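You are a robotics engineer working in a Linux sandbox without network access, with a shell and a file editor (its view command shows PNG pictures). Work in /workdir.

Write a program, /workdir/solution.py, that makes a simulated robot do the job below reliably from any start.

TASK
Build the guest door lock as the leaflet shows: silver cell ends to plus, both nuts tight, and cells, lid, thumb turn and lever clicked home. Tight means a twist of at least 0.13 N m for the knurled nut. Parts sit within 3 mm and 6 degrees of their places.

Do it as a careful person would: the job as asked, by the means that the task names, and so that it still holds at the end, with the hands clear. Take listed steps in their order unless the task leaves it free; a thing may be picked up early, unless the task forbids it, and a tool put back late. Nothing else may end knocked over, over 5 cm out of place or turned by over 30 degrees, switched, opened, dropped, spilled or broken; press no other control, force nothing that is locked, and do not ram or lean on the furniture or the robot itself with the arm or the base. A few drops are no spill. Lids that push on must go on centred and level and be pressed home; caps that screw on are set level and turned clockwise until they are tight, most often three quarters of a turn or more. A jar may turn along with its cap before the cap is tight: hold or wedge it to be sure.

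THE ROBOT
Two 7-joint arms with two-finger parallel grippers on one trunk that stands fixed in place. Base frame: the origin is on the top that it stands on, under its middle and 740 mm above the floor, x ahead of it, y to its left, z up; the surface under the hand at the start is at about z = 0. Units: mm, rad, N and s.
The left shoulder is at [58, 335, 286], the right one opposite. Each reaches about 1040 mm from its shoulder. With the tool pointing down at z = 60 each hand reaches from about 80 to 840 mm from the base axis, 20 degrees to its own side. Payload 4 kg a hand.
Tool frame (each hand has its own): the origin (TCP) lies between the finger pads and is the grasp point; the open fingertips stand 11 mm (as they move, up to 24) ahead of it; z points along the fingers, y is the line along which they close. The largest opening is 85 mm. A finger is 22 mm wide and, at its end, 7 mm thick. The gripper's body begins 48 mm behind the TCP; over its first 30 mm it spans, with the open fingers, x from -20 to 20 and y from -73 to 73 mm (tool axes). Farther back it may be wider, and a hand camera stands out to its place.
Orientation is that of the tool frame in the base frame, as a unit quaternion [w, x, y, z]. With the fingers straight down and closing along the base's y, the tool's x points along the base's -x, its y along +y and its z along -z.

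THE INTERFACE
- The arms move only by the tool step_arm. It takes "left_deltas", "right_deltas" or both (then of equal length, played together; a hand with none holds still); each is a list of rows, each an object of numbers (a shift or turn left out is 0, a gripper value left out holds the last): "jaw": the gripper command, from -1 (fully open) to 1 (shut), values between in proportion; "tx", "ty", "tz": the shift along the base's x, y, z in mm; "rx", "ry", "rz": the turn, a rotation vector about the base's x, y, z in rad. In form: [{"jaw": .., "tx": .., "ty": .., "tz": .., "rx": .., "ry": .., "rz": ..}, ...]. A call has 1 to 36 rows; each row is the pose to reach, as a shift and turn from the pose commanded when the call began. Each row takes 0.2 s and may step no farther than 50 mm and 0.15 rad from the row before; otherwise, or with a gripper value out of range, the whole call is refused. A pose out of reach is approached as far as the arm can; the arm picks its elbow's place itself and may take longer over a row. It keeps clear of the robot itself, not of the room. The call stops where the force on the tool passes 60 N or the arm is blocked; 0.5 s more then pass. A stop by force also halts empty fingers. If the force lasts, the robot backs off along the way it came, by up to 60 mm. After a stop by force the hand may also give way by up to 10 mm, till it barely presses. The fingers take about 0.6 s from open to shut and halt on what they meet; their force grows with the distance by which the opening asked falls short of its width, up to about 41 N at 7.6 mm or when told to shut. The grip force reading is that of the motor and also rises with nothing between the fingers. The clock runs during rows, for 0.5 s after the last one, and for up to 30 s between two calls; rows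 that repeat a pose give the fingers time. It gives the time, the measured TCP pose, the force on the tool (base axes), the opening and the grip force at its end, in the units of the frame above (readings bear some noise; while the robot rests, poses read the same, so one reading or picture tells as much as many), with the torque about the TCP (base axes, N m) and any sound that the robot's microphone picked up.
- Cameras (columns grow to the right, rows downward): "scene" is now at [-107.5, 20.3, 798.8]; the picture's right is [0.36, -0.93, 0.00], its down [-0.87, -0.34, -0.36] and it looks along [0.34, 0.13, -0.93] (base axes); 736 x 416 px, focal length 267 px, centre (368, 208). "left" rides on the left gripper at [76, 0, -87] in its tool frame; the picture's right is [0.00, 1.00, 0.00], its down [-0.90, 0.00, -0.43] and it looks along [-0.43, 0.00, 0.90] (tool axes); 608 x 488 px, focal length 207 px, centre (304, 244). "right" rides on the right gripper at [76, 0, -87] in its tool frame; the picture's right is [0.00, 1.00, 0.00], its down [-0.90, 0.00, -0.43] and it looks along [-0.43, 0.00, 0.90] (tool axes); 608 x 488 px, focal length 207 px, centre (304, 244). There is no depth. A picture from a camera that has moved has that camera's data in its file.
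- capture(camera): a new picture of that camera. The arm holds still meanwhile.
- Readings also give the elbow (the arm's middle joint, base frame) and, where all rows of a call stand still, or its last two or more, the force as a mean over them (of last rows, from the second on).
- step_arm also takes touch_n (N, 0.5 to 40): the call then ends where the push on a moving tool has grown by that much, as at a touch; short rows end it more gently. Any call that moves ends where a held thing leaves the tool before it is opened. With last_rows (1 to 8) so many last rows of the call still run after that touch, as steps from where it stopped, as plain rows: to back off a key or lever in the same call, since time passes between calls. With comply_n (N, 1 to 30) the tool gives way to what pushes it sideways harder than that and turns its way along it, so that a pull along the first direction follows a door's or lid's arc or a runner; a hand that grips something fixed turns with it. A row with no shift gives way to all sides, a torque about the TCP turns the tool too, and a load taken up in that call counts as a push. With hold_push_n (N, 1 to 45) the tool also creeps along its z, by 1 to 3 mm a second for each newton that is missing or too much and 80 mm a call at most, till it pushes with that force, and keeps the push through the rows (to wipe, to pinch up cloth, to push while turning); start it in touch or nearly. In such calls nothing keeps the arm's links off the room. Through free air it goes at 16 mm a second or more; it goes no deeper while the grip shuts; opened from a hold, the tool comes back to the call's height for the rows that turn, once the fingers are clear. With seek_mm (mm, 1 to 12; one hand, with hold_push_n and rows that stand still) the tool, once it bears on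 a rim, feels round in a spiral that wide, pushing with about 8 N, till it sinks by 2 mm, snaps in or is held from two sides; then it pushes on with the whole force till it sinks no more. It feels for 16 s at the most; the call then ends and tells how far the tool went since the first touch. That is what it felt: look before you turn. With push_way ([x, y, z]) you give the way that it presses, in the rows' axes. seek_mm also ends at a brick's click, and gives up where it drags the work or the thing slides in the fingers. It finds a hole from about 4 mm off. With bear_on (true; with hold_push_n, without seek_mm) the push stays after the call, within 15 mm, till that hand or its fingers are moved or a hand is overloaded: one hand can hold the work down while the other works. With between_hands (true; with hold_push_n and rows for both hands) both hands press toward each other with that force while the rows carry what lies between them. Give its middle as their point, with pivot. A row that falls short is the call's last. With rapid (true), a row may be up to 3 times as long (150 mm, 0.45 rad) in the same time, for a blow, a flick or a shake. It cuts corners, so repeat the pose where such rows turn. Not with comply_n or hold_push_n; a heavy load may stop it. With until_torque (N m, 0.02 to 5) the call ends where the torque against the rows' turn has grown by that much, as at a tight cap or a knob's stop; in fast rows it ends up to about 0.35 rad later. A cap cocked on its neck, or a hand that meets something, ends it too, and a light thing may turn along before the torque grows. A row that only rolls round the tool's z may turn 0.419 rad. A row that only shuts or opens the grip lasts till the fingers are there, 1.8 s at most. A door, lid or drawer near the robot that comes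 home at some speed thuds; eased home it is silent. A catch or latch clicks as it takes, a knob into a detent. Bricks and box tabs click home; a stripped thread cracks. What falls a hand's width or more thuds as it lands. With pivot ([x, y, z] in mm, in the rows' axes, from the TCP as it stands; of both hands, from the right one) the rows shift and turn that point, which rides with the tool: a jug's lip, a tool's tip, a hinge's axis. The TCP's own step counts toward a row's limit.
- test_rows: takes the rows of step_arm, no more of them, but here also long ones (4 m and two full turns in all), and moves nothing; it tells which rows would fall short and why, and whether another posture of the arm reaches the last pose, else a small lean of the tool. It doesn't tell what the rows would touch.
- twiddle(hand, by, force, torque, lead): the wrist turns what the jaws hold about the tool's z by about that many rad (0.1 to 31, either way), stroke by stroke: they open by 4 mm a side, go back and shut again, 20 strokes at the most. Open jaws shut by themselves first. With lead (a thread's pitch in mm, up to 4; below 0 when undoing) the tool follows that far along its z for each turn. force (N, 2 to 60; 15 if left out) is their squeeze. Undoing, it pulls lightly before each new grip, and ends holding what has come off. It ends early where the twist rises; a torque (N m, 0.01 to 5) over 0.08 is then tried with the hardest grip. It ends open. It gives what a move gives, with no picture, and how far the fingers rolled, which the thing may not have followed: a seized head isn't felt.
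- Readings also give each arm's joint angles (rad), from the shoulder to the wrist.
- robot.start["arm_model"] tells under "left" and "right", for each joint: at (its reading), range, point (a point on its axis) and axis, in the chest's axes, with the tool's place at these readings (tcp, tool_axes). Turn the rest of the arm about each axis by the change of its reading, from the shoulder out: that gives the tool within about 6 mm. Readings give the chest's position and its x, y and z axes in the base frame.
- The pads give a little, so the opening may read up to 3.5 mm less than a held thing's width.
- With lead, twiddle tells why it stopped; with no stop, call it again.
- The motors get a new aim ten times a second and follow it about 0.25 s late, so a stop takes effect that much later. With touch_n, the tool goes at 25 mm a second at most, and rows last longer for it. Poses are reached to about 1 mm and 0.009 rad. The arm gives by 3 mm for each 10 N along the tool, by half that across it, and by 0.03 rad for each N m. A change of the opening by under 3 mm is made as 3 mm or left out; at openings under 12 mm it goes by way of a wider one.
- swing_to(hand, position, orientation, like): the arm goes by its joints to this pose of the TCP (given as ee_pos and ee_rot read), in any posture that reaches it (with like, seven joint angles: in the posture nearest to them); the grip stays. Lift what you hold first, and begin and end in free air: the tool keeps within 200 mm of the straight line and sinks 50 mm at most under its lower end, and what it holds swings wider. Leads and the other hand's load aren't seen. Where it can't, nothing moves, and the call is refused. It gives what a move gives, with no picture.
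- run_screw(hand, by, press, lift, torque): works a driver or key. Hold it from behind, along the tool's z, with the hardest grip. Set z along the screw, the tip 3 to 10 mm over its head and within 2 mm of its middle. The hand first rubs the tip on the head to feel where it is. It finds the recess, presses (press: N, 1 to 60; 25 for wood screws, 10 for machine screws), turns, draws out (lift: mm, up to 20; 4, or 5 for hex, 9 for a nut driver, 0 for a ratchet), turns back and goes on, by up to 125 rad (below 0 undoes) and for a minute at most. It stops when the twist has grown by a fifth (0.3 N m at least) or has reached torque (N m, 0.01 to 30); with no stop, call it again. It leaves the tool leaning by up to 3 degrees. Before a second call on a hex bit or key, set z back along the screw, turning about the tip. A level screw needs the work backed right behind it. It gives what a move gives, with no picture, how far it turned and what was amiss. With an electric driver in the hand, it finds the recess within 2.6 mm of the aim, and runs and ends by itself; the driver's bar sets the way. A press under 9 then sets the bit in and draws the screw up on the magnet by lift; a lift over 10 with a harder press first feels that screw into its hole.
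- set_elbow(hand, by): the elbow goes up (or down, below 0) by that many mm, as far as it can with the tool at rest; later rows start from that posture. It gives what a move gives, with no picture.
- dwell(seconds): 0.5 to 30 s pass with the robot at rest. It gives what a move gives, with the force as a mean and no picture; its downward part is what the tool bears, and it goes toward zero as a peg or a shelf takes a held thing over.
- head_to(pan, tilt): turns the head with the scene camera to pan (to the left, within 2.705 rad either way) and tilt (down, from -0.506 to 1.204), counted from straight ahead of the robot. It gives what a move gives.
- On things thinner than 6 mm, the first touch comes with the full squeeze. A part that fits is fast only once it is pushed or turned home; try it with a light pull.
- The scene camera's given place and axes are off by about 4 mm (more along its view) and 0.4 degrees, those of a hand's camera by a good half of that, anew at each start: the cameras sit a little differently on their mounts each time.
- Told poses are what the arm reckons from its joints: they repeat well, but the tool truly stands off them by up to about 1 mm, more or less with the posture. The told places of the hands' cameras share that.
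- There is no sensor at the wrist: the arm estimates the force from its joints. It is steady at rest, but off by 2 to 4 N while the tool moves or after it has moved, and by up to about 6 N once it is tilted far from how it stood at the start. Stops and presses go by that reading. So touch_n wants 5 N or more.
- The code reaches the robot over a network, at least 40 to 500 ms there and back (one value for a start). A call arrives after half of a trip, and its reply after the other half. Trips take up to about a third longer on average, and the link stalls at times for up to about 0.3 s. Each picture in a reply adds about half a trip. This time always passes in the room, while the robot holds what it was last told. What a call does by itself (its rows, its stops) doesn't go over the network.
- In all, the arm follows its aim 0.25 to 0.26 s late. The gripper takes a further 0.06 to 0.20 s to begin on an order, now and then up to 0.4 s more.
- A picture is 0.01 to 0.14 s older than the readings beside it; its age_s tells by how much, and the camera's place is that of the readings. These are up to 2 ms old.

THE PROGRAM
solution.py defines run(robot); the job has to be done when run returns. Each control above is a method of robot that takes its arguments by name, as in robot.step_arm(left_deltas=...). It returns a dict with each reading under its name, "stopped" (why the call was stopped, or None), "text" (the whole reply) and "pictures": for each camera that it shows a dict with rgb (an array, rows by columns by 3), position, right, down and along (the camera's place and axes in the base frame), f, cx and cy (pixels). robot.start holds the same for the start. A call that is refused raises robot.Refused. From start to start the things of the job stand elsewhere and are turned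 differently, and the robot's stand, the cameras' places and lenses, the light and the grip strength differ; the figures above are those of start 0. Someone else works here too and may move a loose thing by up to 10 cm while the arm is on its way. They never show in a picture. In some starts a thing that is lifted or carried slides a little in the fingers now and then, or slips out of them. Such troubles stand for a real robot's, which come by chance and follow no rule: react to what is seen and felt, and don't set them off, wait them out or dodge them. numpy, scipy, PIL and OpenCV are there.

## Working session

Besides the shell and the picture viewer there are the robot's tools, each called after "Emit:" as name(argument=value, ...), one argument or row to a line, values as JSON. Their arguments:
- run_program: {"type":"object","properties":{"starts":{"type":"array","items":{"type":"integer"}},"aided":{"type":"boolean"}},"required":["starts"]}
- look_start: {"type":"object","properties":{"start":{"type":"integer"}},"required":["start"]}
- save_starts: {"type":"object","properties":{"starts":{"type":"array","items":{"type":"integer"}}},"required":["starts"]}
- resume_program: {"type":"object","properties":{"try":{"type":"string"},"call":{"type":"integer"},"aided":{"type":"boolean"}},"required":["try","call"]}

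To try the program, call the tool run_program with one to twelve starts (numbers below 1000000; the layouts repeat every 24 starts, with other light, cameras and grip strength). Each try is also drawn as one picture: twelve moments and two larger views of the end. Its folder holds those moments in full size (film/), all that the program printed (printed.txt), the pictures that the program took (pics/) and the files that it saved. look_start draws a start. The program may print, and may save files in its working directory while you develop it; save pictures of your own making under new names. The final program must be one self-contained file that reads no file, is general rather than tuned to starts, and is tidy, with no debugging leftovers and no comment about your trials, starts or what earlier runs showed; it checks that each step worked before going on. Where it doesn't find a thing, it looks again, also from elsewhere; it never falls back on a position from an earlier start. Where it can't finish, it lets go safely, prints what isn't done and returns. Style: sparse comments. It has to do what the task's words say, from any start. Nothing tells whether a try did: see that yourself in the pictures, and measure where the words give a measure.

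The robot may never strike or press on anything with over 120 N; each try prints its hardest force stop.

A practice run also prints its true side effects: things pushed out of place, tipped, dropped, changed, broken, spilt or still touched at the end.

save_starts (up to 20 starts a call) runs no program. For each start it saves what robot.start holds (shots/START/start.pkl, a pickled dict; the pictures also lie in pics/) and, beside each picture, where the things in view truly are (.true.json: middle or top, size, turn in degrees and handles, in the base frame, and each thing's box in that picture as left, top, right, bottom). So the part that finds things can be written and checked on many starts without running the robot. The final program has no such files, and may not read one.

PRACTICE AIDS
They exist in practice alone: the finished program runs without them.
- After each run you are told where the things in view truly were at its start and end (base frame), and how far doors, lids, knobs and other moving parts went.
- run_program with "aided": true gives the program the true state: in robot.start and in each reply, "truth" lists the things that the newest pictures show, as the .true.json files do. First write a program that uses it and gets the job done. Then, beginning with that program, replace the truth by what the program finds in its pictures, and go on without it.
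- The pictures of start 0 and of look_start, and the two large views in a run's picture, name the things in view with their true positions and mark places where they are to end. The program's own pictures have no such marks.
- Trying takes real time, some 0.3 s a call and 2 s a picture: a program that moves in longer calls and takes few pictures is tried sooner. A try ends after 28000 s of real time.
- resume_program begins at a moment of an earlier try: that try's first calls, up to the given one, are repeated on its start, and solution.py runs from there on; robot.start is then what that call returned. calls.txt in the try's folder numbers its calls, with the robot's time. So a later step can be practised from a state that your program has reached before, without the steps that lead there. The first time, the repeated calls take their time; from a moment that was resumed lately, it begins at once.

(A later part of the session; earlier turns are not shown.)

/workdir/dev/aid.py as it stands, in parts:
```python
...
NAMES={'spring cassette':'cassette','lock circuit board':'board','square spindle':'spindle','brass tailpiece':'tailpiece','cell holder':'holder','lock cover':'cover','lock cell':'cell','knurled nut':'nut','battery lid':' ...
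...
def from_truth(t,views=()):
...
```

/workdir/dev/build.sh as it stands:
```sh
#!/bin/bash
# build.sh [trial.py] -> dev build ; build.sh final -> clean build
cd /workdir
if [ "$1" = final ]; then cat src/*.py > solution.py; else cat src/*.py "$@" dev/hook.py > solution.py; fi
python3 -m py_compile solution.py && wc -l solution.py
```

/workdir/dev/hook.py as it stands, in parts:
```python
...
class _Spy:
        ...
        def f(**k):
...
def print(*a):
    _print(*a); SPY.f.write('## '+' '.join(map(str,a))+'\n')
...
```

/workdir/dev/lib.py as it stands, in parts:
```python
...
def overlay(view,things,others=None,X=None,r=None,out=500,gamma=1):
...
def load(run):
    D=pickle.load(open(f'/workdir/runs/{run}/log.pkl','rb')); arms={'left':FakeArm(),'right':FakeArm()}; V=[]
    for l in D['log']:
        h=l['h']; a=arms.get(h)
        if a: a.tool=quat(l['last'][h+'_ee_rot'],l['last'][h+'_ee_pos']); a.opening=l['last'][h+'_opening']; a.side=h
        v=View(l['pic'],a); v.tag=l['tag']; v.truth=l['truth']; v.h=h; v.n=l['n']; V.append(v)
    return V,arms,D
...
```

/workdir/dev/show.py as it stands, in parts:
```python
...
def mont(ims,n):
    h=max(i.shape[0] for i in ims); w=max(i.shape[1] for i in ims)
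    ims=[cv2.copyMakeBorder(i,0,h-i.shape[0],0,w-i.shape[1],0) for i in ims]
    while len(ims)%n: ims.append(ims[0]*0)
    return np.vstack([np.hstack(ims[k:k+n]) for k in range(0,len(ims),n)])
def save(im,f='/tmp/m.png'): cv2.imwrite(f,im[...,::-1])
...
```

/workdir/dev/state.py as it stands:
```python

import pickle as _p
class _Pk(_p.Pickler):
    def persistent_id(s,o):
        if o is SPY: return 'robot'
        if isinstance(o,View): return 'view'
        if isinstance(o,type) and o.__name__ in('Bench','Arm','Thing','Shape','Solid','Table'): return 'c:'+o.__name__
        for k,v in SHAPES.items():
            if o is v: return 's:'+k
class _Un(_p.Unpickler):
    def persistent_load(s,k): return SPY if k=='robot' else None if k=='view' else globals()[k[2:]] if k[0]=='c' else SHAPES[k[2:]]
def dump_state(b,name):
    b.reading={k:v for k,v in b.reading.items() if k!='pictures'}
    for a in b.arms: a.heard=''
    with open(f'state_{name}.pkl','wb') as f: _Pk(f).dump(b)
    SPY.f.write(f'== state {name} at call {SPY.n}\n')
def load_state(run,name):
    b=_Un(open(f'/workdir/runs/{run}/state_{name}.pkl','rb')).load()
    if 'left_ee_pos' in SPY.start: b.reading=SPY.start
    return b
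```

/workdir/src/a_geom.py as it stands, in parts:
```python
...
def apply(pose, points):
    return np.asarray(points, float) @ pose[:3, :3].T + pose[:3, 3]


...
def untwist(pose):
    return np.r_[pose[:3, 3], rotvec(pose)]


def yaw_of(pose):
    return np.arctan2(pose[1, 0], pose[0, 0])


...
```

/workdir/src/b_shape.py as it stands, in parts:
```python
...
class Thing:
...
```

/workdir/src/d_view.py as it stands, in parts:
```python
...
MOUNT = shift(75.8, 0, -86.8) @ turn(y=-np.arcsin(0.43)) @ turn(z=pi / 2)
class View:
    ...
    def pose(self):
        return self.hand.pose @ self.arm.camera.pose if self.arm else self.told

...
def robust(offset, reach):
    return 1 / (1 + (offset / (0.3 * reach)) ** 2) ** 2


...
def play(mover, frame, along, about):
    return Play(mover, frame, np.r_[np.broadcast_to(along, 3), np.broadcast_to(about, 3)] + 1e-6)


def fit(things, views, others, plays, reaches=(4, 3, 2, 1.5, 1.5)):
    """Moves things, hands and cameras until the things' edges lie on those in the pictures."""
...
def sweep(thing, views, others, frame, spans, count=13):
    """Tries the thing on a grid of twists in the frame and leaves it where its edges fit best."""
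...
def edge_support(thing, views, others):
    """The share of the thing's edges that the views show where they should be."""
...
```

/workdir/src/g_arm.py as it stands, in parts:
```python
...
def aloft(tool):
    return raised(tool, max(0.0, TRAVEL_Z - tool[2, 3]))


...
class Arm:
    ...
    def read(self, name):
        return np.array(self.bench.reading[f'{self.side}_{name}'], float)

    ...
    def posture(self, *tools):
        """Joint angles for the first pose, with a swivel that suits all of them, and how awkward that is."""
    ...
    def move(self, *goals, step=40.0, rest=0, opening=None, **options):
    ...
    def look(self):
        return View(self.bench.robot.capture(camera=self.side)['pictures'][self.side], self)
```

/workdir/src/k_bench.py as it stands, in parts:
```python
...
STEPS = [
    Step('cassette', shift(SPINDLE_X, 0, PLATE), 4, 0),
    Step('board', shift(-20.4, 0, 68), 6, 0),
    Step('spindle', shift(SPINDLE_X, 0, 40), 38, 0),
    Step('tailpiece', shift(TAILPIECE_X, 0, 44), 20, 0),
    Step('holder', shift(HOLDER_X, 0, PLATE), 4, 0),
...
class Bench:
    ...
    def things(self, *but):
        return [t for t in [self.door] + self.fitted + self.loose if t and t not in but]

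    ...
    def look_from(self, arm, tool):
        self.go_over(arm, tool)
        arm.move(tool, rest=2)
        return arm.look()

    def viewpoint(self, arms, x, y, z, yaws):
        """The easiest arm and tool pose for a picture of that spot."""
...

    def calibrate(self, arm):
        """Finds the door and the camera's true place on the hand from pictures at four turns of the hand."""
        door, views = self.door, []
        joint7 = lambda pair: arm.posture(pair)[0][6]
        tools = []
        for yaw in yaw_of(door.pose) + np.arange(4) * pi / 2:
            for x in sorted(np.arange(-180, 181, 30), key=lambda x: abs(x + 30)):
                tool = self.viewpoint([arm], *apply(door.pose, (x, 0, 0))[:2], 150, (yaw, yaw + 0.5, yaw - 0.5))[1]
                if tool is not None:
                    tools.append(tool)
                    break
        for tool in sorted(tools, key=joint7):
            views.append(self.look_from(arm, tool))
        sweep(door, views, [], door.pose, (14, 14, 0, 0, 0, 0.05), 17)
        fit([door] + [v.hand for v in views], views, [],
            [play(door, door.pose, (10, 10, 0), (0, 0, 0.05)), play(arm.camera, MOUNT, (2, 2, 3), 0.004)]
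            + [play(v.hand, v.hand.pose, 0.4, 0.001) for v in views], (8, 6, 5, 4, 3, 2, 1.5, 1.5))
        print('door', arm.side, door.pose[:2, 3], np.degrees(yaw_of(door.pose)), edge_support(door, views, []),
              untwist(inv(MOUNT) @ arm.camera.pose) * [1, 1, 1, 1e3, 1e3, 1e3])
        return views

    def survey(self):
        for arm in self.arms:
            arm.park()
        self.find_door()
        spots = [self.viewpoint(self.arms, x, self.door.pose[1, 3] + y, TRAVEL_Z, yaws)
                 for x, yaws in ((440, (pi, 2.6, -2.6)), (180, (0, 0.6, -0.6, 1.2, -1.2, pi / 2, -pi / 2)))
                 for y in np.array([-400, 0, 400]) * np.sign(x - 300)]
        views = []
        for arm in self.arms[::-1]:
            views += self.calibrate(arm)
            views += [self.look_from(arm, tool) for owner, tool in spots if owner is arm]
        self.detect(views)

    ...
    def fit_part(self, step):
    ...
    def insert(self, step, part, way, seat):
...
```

Emit:
run_program(
  starts=[0],
  aided=true,
)

```text
start 0: the program crashed; ended at 162 s after 64 calls; force stops 0; side effects: none; picture: runs/009_start0/film.png
truly, at the start (base frame, mm): spring cassette middle [413.0, 304.0, 7.0], turned 92.0 degrees; lock circuit board middle [112.0, 153.0, 7.0], turned 43.0 degrees; square spindle middle [477.0, 405.0, 41.0], turned -93.0 degrees; brass tailpiece middle [474.0, 355.0, 34.0], turned -93.0 degrees; cell holder middle [216.0, 415.0, 7.0], turned 88.0 degrees; lock cover middle [484.0, 9.0, 13.0], turned 59.0 degrees; lock cell middle [279.0, 596.0, 7.0], turned 92.0 degrees; lock cell middle [381.0, 404.0, 7.0], turned -149.0 degrees; lock cell middle [147.0, 290.0, 7.0], turned 30.0 degrees; lock cell middle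 [231.0, 278.0, 7.0], turned -139.0 degrees; knurled nut middle [596.0, -234.0, 7.0], turned 86.0 degrees; battery lid middle [308.0, -367.0, 13.0], turned -104.0 degrees; thumb turn middle [370.0, -205.0, 11.0], turned 7.0 degrees; door lever middle [115.0, -152.0, 11.0], turned -108.0 degrees; leaflet middle [673.0, 87.0, 133.0], turned -90.0 degrees; lever rest middle [495.0, -200.0, 20.0], turned 180.0 degrees
truly, at the end (base frame, mm): spring cassette middle [356.0, 169.0, 68.0], turned -124.0 degrees; lock circuit board middle [112.0, 153.0, 7.0], turned 43.0 degrees; square spindle middle [477.0, 405.0, 41.0], turned -93.0 degrees; brass tailpiece middle [474.0, 355.0, 34.0], turned -93.0 degrees; cell holder middle [216.0, 415.0, 7.0], turned 88.0 degrees; lock cover middle [484.0, 9.0, 13.0], turned 59.0 degrees; lock cell middle [279.0, 596.0, 7.0], turned 92.0 degrees; lock cell middle [381.0, 404.0, 7.0], turned -149.0 degrees; lock cell middle [147.0, 290.0, 7.0], turned 30.0 degrees; lock cell middle [231.0, 278.0, 7.0], turned -139.0 degrees; knurled nut middle [274.0, -149.0, 7.0], turned 15.0 degrees; knurled nut middle [596.0, -234.0, 7.0], turned 86.0 degrees; battery lid middle [308.0, -367.0, 13.0], turned -104.0 degrees; thumb turn middle [370.0, -205.0, 11.0], turned 7.0 degrees; door lever middle [115.0, -152.0, 11.0], turned -108.0 degrees; spindle block middle [474.0, 355.0, 13.0], turned -93.0 degrees
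scene door [287.17  58.  ]
door right [295.13  47.04] -90.51359273517363 0.5465541170336561 [-0.59 -0.94  2.11  0.64 -2.48  3.57]
door left [295.31  49.93] -90.06816663779794 0.6637617426598544 [-0.41  0.17  0.72  3.21 -4.16 -0.23]
found 19 ['bloc', 'boar', 'cass', 'cell', 'cell', 'cell', 'cell', 'cell', 'cove', 'hold', 'leaf', 'leve', 'leve', 'lid', 'nut', 'nut', 'spin', 'tail', 'thum']
plan cassette left 1.0 lean 0.00 54 [413.   304.    28.38]
take cassette left support 0.51 [-1.23 -0.8  -0.07  0.    0.    0.01]
  at [-0.4   0.02  0.21 -0.    0.   -0.  ] None
  width 40.0 40
real 158 s, cpu 4 s
Traceback (most recent call last):
  File "solution.py", line 1168, in run
    try: globals().get('trial',_run)(SPY)
         ~~~~~~~~~~~~~~~~~~~~~~~~~~~^^^^^
  File "solution.py", line 1133, in run
    b.fit_part(step)
    ~~~~~~~~~~^^^^^^
  File "solution.py", line 1019, in fit_part
    self.insert(step, part, second, second.part @ inv(target.poses[0]) @ seat if False else
    ~~~~~~~~~~~^^^^^^^^^^^^^^^^^^^^^^^^^^^^^^^^^^^^^^^^^^^^^^^^^^^^^^^^^^^^^^^^^^^^^^^^^^^^
  File "solution.py", line 1024, in insert
    self.go_over(arm, seat @ inv(arm.hold))
    ~~~~~~~~~~~~^^^^^^^^^^^^^^^^^^^^^^^^^^^
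  File "solution.py", line 867, in go_over
    raise Trouble(stopped)
<run_path>.Trouble: stopped (left hand): the held thing left the tool; the commanded pose is now the measured one
```

```bash
cd /workdir; cat runs/009_start0/trace.txt | cut -c1-230
```

```text
1 t3.5 swing l  p[525.8, 235.1, 649.5] F[2.0, 0.1, -2.2] w85.1 g0.1 ey331.1 
2 t6.3 swing r  p[526.9, -235.7, 649.0] F[0.0, 0.0, -0.1] w85.1 g0.0 ey-326.9 
3 t7.7 head_ r {'pan': 0, 'tilt': 1.1} p[526.7, -235.4, 649.0] F[0.1, 0.0, -0.1] w85.1 g0.0 ey-326.9 
4 capture scene #0
## scene door [287.17  58.  ]
5 t21.0 swing r  p[287.1, 128.4, 210.3] F[1.1, -0.2, 0.3] w85.1 g0.0 ey-132.0 
6 t22.4 step_ r  p[287.4, 127.9, 149.5] F[-1.3, -0.4, 0.5] w85.1 g0.1 ey-108.9 
7 capture right #1
8 t23.6 step_ r  p[287.5, 127.5, 210.2] F[0.0, 0.0, -0.3] w85.1 g0.0 ey-133.1 
9 t28.7 swing r  p[247.4, 87.6, 209.7] F[-0.6, 1.0, -1.0] w85.1 g0.1 ey-168.0 
10 t30.1 step_ r  p[247.1, 87.9, 150.4] F[-1.4, 0.0, -0.2] w85.1 g0.2 ey-143.1 
11 capture right #2
12 t31.3 step_ r  p[246.4, 88.4, 209.8] F[0.3, -0.9, -1.3] w85.1 g0.1 ey-169.1 
13 t36.9 swing r  p[287.1, 47.5, 209.5] F[-0.5, 1.3, -1.0] w85.1 g0.0 ey-193.0 
14 t38.3 step_ r  p[287.4, 48.7, 150.1] F[-0.6, -1.1, -1.1] w85.1 g0.0 ey-166.2 
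15 capture right #3
16 t39.6 step_ r  p[287.1, 48.8, 211.0] F[-0.7, 0.7, -0.4] w85.1 g0.1 ey-192.9 
17 t45.0 swing r  p[327.1, 87.7, 209.5] F[1.3, 0.7, -0.5] w85.1 g0.2 ey-159.1 
18 t46.4 step_ r  p[327.5, 88.5, 150.3] F[0.6, 0.0, -0.4] w85.1 g0.0 ey-139.0 
19 capture right #4
## door right [295.13  47.04] -90.51359273517363 0.5465541170336561 [-0.59 -0.94  2.11  0.64 -2.48  3.57]
20 t49.1 step_ r  p[326.7, 88.0, 210.4] F[0.3, -0.3, -2.1] w85.1 g0.0 ey-162.1 
21 t55.8 swing r  p[400.4, -341.7, 210.2] F[1.7, 0.5, -1.8] w85.1 g0.0 ey-336.1 
22 t57.0 step_ r  p[399.6, -342.5, 209.7] F[1.3, 0.4, -1.4] w85.1 g0.1 ey-336.1 
23 capture right #5
24 t63.6 swing r  p[194.2, -304.8, 209.8] F[-0.3, 0.6, -1.8] w85.1 g0.0 ey-298.0 
25 t64.8 step_ r  p[194.3, -304.7, 209.8] F[0.4, 0.6, -1.0] w85.1 g0.1 ey-298.0 
26 capture right #6
27 t69.7 swing r  p[526.5, -235.4, 649.5] F[-1.4, 0.3, -0.8] w85.1 g0.0 ey-330.0 
28 t73.1 swing l  p[295.0, 37.3, 209.8] F[2.0, -0.5, 0.4] w85.1 g0.0 ey247.9 
29 t74.5 step_ l  p[294.9, 37.3, 149.7] F[1.4, -0.3, -0.7] w85.1 g0.0 ey216.0 
30 capture left #7
31 t75.7 step_ l  p[294.9, 36.9, 210.8] F[0.1, 0.5, -2.1] w85.1 g0.1 ey246.0 
32 t81.0 swing l  p[255.4, 77.6, 210.1] F[1.3, -2.2, -0.7] w85.1 g0.2 ey284.0 
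33 t82.4 step_ l  p[255.5, 77.6, 149.9] F[1.0, -1.1, 0.3] w85.1 g0.0 ey250.2 
34 capture left #8
35 t83.5 step_ l  p[255.4, 77.4, 210.8] F[0.5, -0.9, -1.7] w85.1 g0.2 ey286.9 
36 t89.3 swing l  p[295.6, 117.1, 209.9] F[-0.5, -2.8, -1.5] w85.1 g0.0 ey297.1 
37 t90.7 step_ l  p[295.7, 116.9, 149.6] F[0.5, -0.6, 0.0] w85.1 g0.0 ey262.9 
38 capture left #9
39 t91.9 step_ l  p[295.2, 117.1, 210.9] F[1.0, -0.8, -2.0] w85.1 g0.1 ey294.1 
40 t97.2 swing l  p[335.6, 76.6, 209.9] F[-0.4, -0.1, 0.2] w85.1 g0.1 ey260.1 
41 t98.6 step_ l  p[334.8, 76.8, 150.0] F[1.0, 0.7, 0.6] w85.1 g0.0 ey233.0 
42 capture left #10
## door left [295.31  49.93] -90.06816663779794 0.6637617426598544 [-0.41  0.17  0.72  3.21 -4.16 -0.23]
43 t101.1 step_ l  p[334.6, 76.3, 210.3] F[0.6, -0.3, -1.6] w85.1 g0.0 ey260.0 
44 t110.8 swing l  p[400.0, 58.2, 210.0] F[0.0, -0.3, -0.3] w85.1 g0.0 ey231.3 
45 t112.0 step_ l  p[400.1, 58.2, 209.9] F[0.0, -0.2, -0.1] w85.1 g0.1 ey231.3 
46 capture left #11
47 t116.0 swing l  p[399.6, 458.7, 210.5] F[0.7, -2.3, -0.7] w85.1 g0.1 ey368.0 
48 t117.2 step_ l  p[400.8, 457.6, 209.3] F[-0.3, -1.3, -0.1] w85.1 g0.1 ey368.0 
49 capture left #12
50 t126.2 swing l  p[220.5, 458.3, 209.9] F[0.7, -0.3, 0.6] w85.1 g0.1 ey303.0 
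51 t127.4 step_ l  p[219.6, 458.3, 210.1] F[1.0, -0.3, 0.7] w85.1 g0.1 ey303.1 
52 capture left #13
53 t141.5 swing l  p[220.3, 58.1, 210.2] F[1.2, 0.1, 0.1] w85.1 g0.0 ey284.1 
54 t142.7 step_ l  p[219.1, 57.9, 210.2] F[1.6, 0.0, 0.0] w85.1 g0.1 ey284.2 
55 capture left #14
## found 19 ['bloc', 'boar', 'cass', 'cell', 'cell', 'cell', 'cell', 'cell', 'cove', 'hold', 'leaf', 'leve', 'leve', 'lid', 'nut', 'nut', 'spin', 'tail', 'thum']
== state 0 at call 55
## plan cassette left 1.0 lean 0.00 54 [413.   304.    28.38]
56 t150.4 swing l  p[412.7, 303.7, 209.5] F[-0.1, -1.2, -1.2] w85.1 g0.1 ey328.1 
57 t152.2 step_ l  p[412.8, 304.1, 75.8] F[1.8, 0.5, 0.3] w54.3 g0.1 ey317.9 
58 capture left #15
## take cassette left support 0.51 [-1.23 -0.8  -0.07  0.    0.    0.01]
59 t153.4 step_ l  p[414.8, 305.0, 40.3] F[0.4, -0.5, 0.2] w54.3 g0.1 ey319.0 
60 t154.8 step_ l {'touch_n': 9} p[413.8, 304.8, 28.1] F[0.8, -0.8, 0.6] w54.3 g0.1 ey319.1 
##   at [-0.4   0.02  0.21 -0.    0.   -0.  ] None
61 t156.2 step_ l  p[414.0, 304.8, 28.3] F[0.9, -0.4, -0.9] w40.0 g41.0 ey315.0 
##   width 40.0 40
62 t157.4 step_ l  p[414.1, 305.0, 53.6] F[1.2, 0.1, -1.6] w40.0 g40.8 ey316.1 
63 t158.8 step_ l  p[413.5, 304.6, 209.9] F[0.5, -0.3, -2.8] w40.0 g40.9 ey327.1 
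64 t161.8 swing l  p[329.3, 178.5, 210.9] F[1.0, 0.4, -1.2] w0.0 g30.7 ey308.0 stopped (left hand): the held thing left the tool; the commanded pose is now the measured one
```

View /workdir/runs/009_start0/film.png

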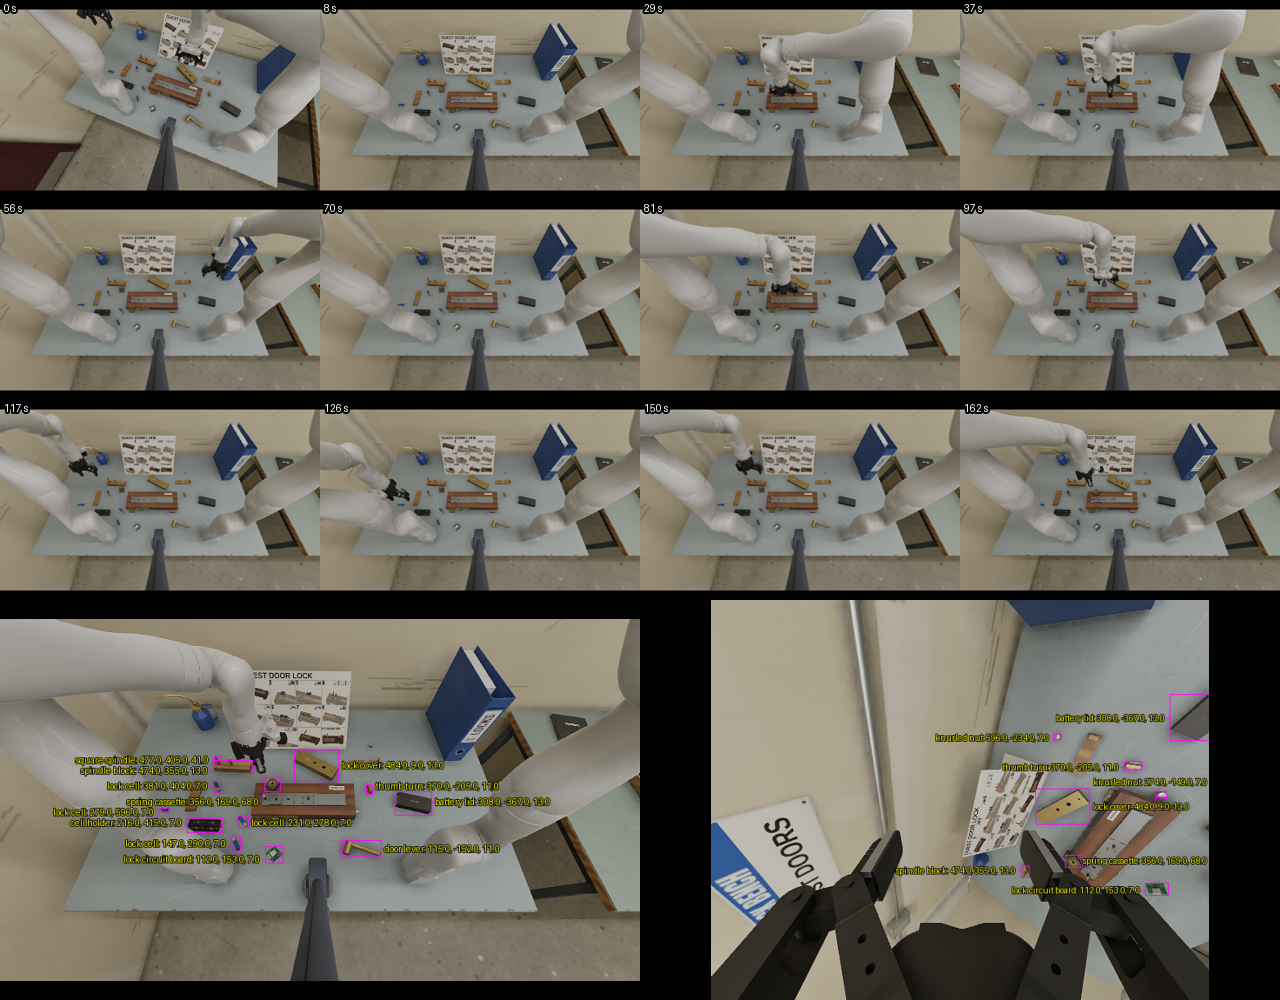

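```bash
cd /workdir/dev; ./p <<'EOF'
V,arms,D=load('009_start0')
vs=V[1:5]; arm=arms['right']
d=Thing('door',deg(287.17,58,-90))
sweep(d,vs,[],d.pose,(14,14,0,0,0,.05),17); print(d.pose[:3,3],np.degrees(yaw_of(d.pose)))
for k in range(3):
    fit([d]+[v.hand for v in vs],vs,[],[play(d,d.pose,(10,10,0),(0,0,.05)),play(arm.camera,MOUNT,(2,2,3),.004)],(8,6,5,4))
    print(d.pose[:3,3],np.degrees(yaw_of(d.pose)),untwist(inv(MOUNT)@arm.mount)*[1,1,1,1e3,1e3,1e3],edge_support(d,vs,[]))
save(mont([overlay(v,[d],out=800,r=220,X=d.middle) for v in vs],2))
EOF
```

```text
[294.17  45.75   0.  ] -90.35809862195677
[295.61  47.26   0.  ] -89.70701794212256 [-0.73 -2.54  0.8  -2.61 -0.91 -9.19] 0.37236813781266187
[295.62  49.58   0.  ] -89.85797759107035 [-1.21 -2.91  1.63 -0.4   1.15 -7.45] 0.6793486971791138
[295.62  49.69   0.  ] -89.85736089703397 [-1.24 -2.87  1.66 -0.21  1.34 -7.46] 0.6870175802707921
```

View /tmp/m.png

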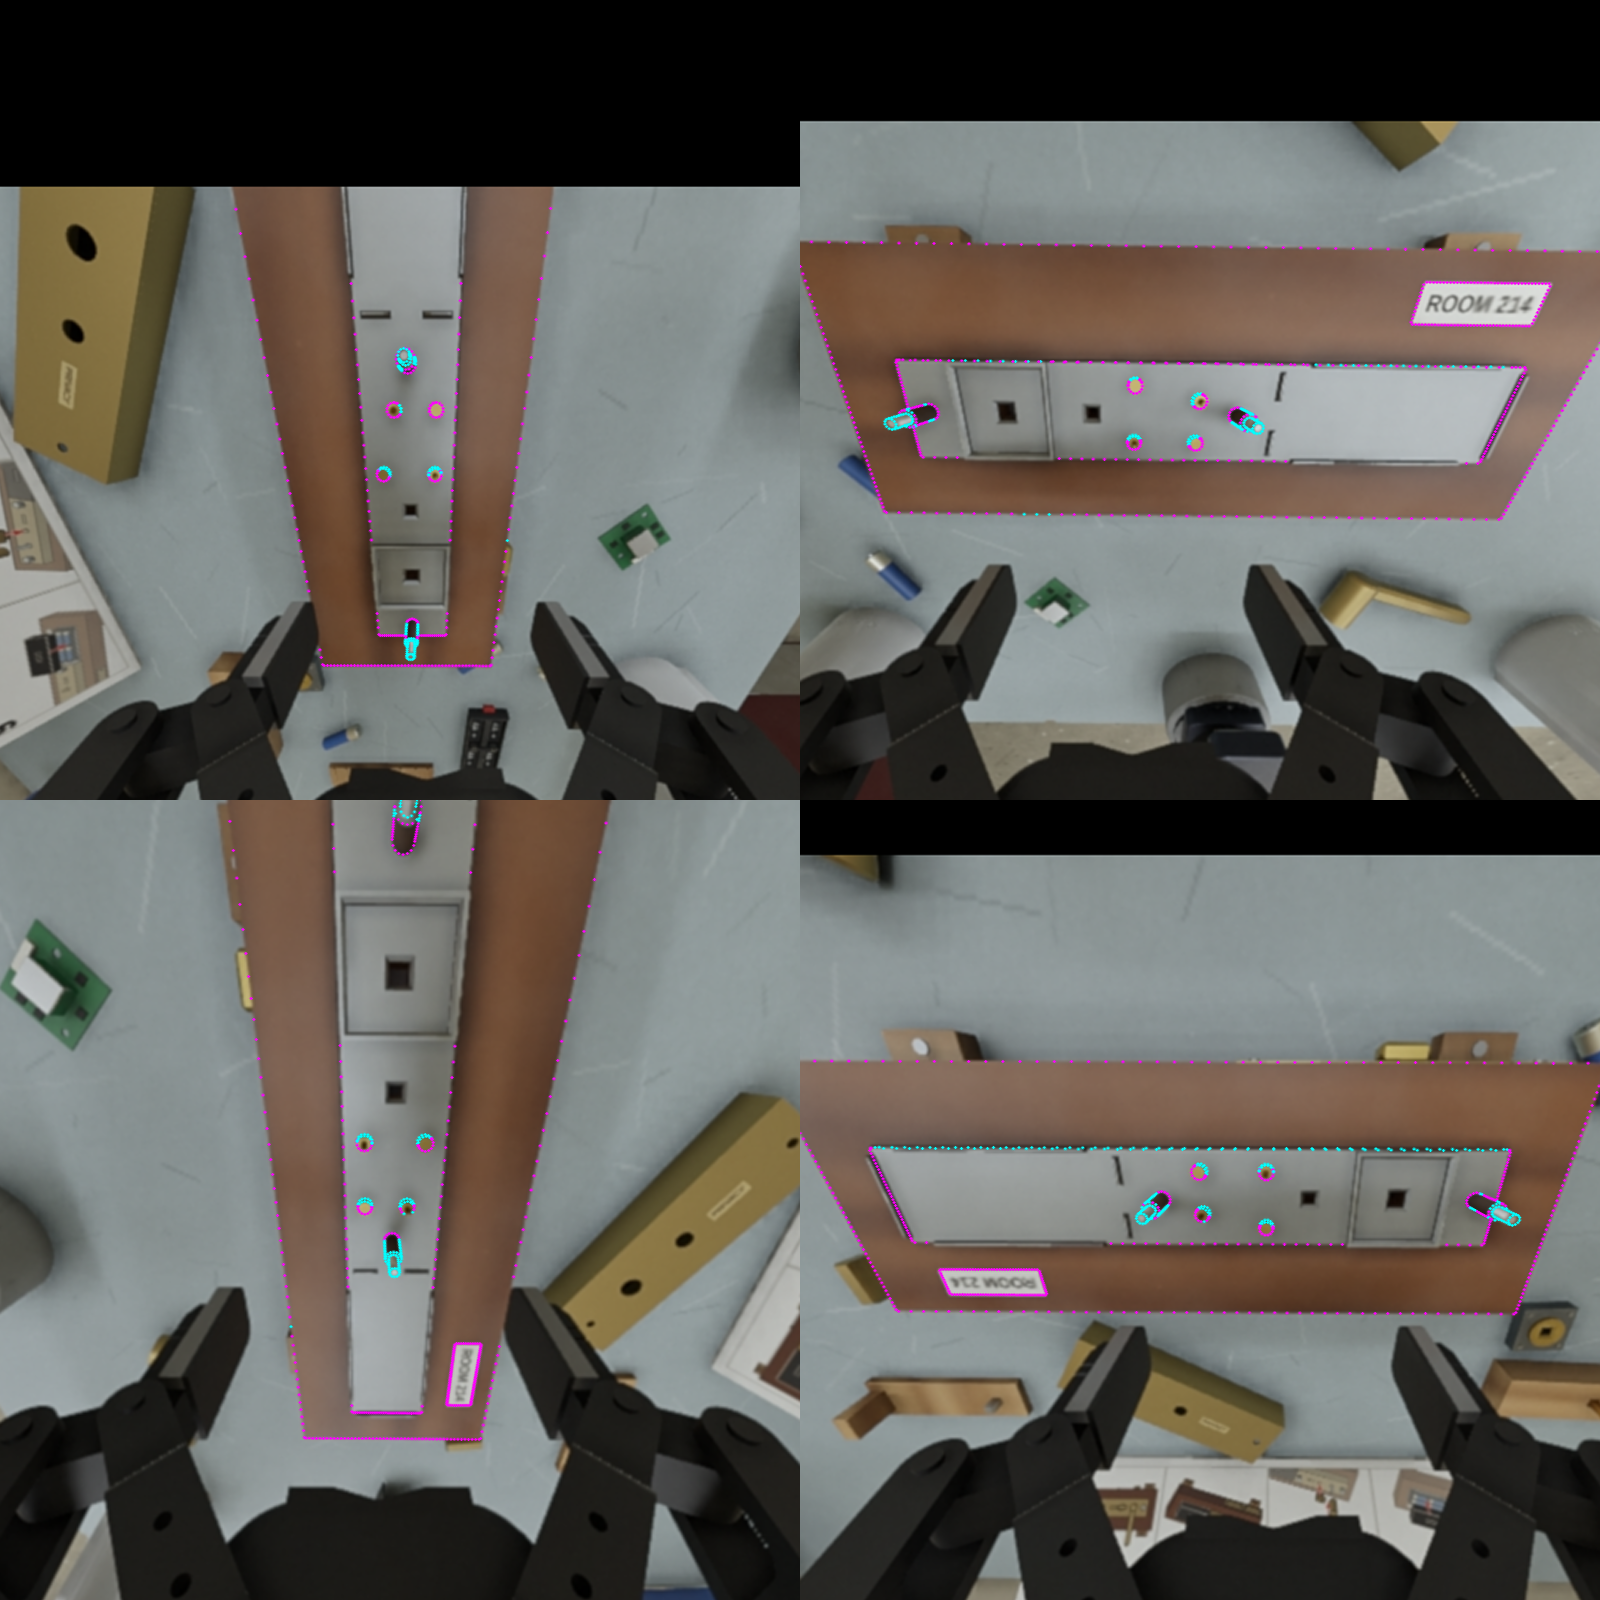

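```bash
cd /workdir; python3 - <<'EOF'
s=open('src/k_bench.py').read()
a=s.index("    def calibrate(self, arm):"); b=s.index("    def survey(self):")
s=s[:a]+'''    def view_door(self, arm):
        """Pictures of the door at four turns of the hand."""
        door, tools = self.door, []
        for quarter, wanted in enumerate((40, -110, -70, 80)):
            yaw = yaw_of(door.pose) + quarter * pi / 2
            for x in sorted(np.arange(-180, 181, 20), key=lambda x: abs(x - wanted)):
                tool = self.viewpoint([arm], *apply(door.pose, (x, 0, 0))[:2], 150, (yaw, yaw + 0.5, yaw - 0.5))[1]
                if tool is not None:
                    tools.append(tool)
                    break
        return tools

    def calibrate(self, views):
        """Finds the door, and where the cameras truly sit on the hands."""
        door, hands = self.door, [v.hand for v in views]
        plays = lambda: ([play(door, door.pose, (10, 10, 0), (0, 0, 0.05))]
                         + [play(arm.camera, MOUNT, (2, 2, 3), 0.004) for arm in self.arms])
        sweep(door, views, [], door.pose, (18, 18, 0, 0, 0, 0.04), 19)
        for _ in range(3):
            fit([door] + hands, views, [], plays(), (8, 6, 5, 4))
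        fit([door] + hands, views, [], plays() + [play(hand, hand.pose, 0.4, 0.001) for hand in hands])
        print('door', door.pose[:2, 3], np.degrees(yaw_of(door.pose)), edge_support(door, views, []),
              *[untwist(inv(MOUNT) @ arm.camera.pose) * [1, 1, 1, 1e3, 1e3, 1e3] for arm in self.arms])

'''+s[b:]
s=s.replace('''            views += self.calibrate(arm)
            views += [self.look_from(arm, tool) for owner, tool in spots if owner is arm]
''','''            tools = self.view_door(arm) + [tool for owner, tool in spots if owner is arm]
            views += [self.look_from(arm, tool) for tool in sorted(tools, key=lambda t: arm.posture(aloft(t), t)[0][6])]
        self.calibrate(views)
''')
s=s.replace('''        self.insert(step, part, second, second.part @ inv(target.poses[0]) @ seat if False else
                    seat @ inv(target.poses[0]) @ second.part)''','''        self.insert(step, part, second, seat @ inv(target.poses[0]) @ second.part)''')
open('src/k_bench.py','w').write(s)
s=open('src/d_view.py').read()
s=s.replace("return 1 / (1 + (offset / (0.3 * reach)) ** 2) ** 2","return 1 / (1 + (offset / (0.5 * reach - 0.25)) ** 2) ** 2")
open('src/d_view.py','w').write(s)
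EOF
cat >> dev/state.py <<'EOF'
def old_views(b,run,idx):
    L=_p.load(open(f'/workdir/runs/{run}/log.pkl','rb'))['log']; keep=b.reading; V=[]
    for i in idx:
        b.reading=L[i]['last']; V.append(View(L[i]['pic'],[a for a in b.arms if a.side==L[i]['h']][0]))
    b.reading=keep; return V
def steps(b,lo,hi):
    global TAG
    for i in range(lo,hi):
        step=STEPS[i]; dump_state(b,i); TAG=f'{i}{step.kind}'
        for k in range(3):
            try: b.fit_part(step); break
            except Trouble as e:
                print('TROUBLE',e); part=b.choose(step.kind)
                for a in b.arms:
                    if not a.parked:
                        a.load=None; a.move(aloft(a.tool),opening=85,rest=3); v=a.look()
                c=[t for t in SPY.truth if NAMES.get(t['name'])==step.kind]; print(c)
                c=[t for t in c if all(norm(f.middle-t['centre'])>8 for f in b.things(part) if f.kind==step.kind)]
                part.pose=from_truth(min(c,key=lambda t:norm(part.middle-t['centre'])),[v]).pose
    dump_state(b,hi)
EOF
cat > dev/t1.py <<'EOF'

def run(robot):
    b=load_state('009_start0',0)
    b.calibrate(old_views(b,'009_start0',range(1,15)))
    steps(b,0,5)
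EOF
dev/build.sh dev/aid.py dev/state.py dev/t1.py
```

```text
1190 solution.py
```

Emit:
resume_program(
  try="009_start0",
  call=55,
  aided=true,
)

```text
start 0: the program ran to its end; ended at 354 s after 103 calls; force stops 0; side effects: none; picture: runs/010_start0/film.png
truly, at the start (base frame, mm): spring cassette middle [413.0, 304.0, 7.0], turned 92.0 degrees; lock circuit board middle [112.0, 153.0, 7.0], turned 43.0 degrees; square spindle middle [477.0, 405.0, 41.0], turned -93.0 degrees; brass tailpiece middle [474.0, 355.0, 34.0], turned -93.0 degrees; cell holder middle [216.0, 415.0, 7.0], turned 88.0 degrees; lock cover middle [484.0, 9.0, 13.0], turned 59.0 degrees; lock cell middle [279.0, 596.0, 7.0], turned 92.0 degrees; lock cell middle [381.0, 404.0, 7.0], turned -149.0 degrees; lock cell middle [147.0, 290.0, 7.0], turned 30.0 degrees; lock cell middle [231.0, 278.0, 7.0], turned -139.0 degrees; knurled nut middle [596.0, -234.0, 7.0], turned 86.0 degrees; battery lid middle [308.0, -367.0, 13.0], turned -104.0 degrees; thumb turn middle [370.0, -205.0, 11.0], turned 7.0 degrees; door lever middle [115.0, -152.0, 11.0], turned -108.0 degrees; leaflet middle [673.0, 87.0, 133.0], turned -90.0 degrees; lever rest middle [495.0, -200.0, 20.0], turned 180.0 degrees
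truly, at the end (base frame, mm): spring cassette middle [277.0, 157.0, 75.0], turned 155.0 degrees; lock circuit board middle [295.0, 69.0, 76.0], turned -90.0 degrees; square spindle middle [329.0, 142.0, 71.0], turned 180.0 degrees; brass tailpiece middle [262.0, 100.0, 64.0], turned -61.0 degrees; cell holder middle [295.0, -40.0, 72.0], turned -90.0 degrees; lock cover middle [484.0, 9.0, 13.0], turned 59.0 degrees; lock cell middle [279.0, 596.0, 7.0], turned 92.0 degrees; lock cell middle [381.0, 404.0, 7.0], turned -149.0 degrees; lock cell middle [147.0, 290.0, 7.0], turned 30.0 degrees; lock cell middle [231.0, 278.0, 7.0], turned -139.0 degrees; knurled nut middle [274.0, -149.0, 7.0], turned 15.0 degrees; knurled nut middle [596.0, -234.0, 7.0], turned 86.0 degrees; battery lid middle [308.0, -367.0, 13.0], turned -104.0 degrees; thumb turn middle [370.0, -205.0, 11.0], turned 7.0 degrees; door lever middle [115.0, -152.0, 11.0], turned -108.0 degrees; lever rest middle [495.0, -200.0, 20.0], turned 180.0 degrees
 40.0, 14.0], 'yaw': 154.0, 'tilt': 166, 'foot_top_z': [62.0, 89.0]}]
plan cassette left 2.0 lean 0.00 54 [277.   157.    92.08]
take cassette left support 0.23 [-6.92  1.06  0.08  0.    0.    0.05]
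TROUBLE the cassette is not where it was
[{'name': 'spring cassette', 'centre': [277.0, 157.0, 75.0], 'size': [40.0, 40.0, 14.0], 'yaw': 154.0, 'tilt': 166, 'foot_top_z': [62.0, 89.0]}]
plan board right 2.1 lean 0.00 33.6 [112.   153.    31.02]
take board right support 0.72 [ 0.86  0.2   0.01 -0.    0.    0.  ]
  at [ 0.74  0.23  0.73 -0.    0.   -0.01] None
  width 19.9 19.6
  hand off [ 0.99 -0.19  0.53  0.64 -1.81 -0.99]
  in hand [-0.3  -0.05  0.3   0.11  0.26 -0.07] support 0.62
  over [ 0.25 -0.83  8.58]
  touch [0.45 0.37 0.28] [ 0.2 -0.3 -0.8]
  push [0.45 0.27 0.18] [-0.8 -4.6 12.6]
  hand off [ 0.74 -0.26  0.73  0.08 -1.84 -0.3 ]
  seated [-0.18  0.28 -0.31 -0.13 -0.02  0.19] support 0.80
plan spindle left 0.7 lean 0.00 22 [477.  405.   84.7]
take spindle left support 0.57 [-1.9   0.3  -0.   -0.   -0.    0.09]
  at [-0.1   0.38  0.2  -0.   -0.    0.  ] None
  width 8.1 8
  hand off [ 0.1  -0.05  0.01  0.09 -0.07 -0.74]
  in hand [-0.18 -0.   -0.12  0.11  0.45 -0.  ] support 0.44
  over [ 0.49 -0.02 41.41]
  touch [ 0.39 -0.32 38.71] [ 0.4 -0.7  0.3]
  push [ 1.69 -0.72 38.11] [ 0.8 -0.9 11.7]
  hand off [ 0.02 -0.15  0.45  0.53  1.45 -0.89]
  seated [-0.37  0.77  0.8  -0.65 -0.64  0.04] support 0.13
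plan tailpiece left 0.0 lean 0.00 20 [474.   355.    72.62]
take tailpiece left support 0.52 [-6.07  0.73 -0.   -0.    0.    0.  ]
  at [-0.63 -0.22  0.12 -0.   -0.01 -0.  ] None
  width 5.9 6
  hand off [-0.03  0.33  0.12  0.53 -0.49  1.63]
  in hand [ 0.03 -0.05  0.33  0.12 -0.43 -0.  ] support 0.57
  over [-0.04 -0.03 23.15]
  touch [-0.44  0.47 20.55] [ 0.6 -0.9  0.7]
  push [ 0.06 -0.43 20.25] [-0.1 -0.5 11.6]
  hand off [-0.06  0.12  0.48  1.45  0.97  0.48]
  seated [ 0.14 -0.08  0.3   0.08  0.03 -0.01] support 0.18
plan holder right 5.2 lean 0.26 58 [216.09 417.49  27.87]
take holder right support 0.63 [ 0.08 -1.13 -0.23  0.   -0.    0.  ]
  at [-0.57  0.11 -0.22 -0.   -0.   -0.  ] None
  width 44.5 44
  hand off [-0.05 -0.01  0.51  1.8  -0.43 -0.92]
  in hand [-0.62 -0.13  1.33  0.21 -1.86 -0.07] support 0.41
  over [-0.65  0.22  7.67]
  touch [-0.25  0.52  2.37] [0.4 0.8 0.2]
  push [-0.15  0.52  2.27] [-1.6 -0.2 12.9]
  hand off [-0.28 -0.19  0.43  1.28  1.41 -2.33]
  seated [ 0.8  -0.29  1.24 -0.12 -0.93  0.1 ] support 0.57
real 151 s, cpu 19 s
```

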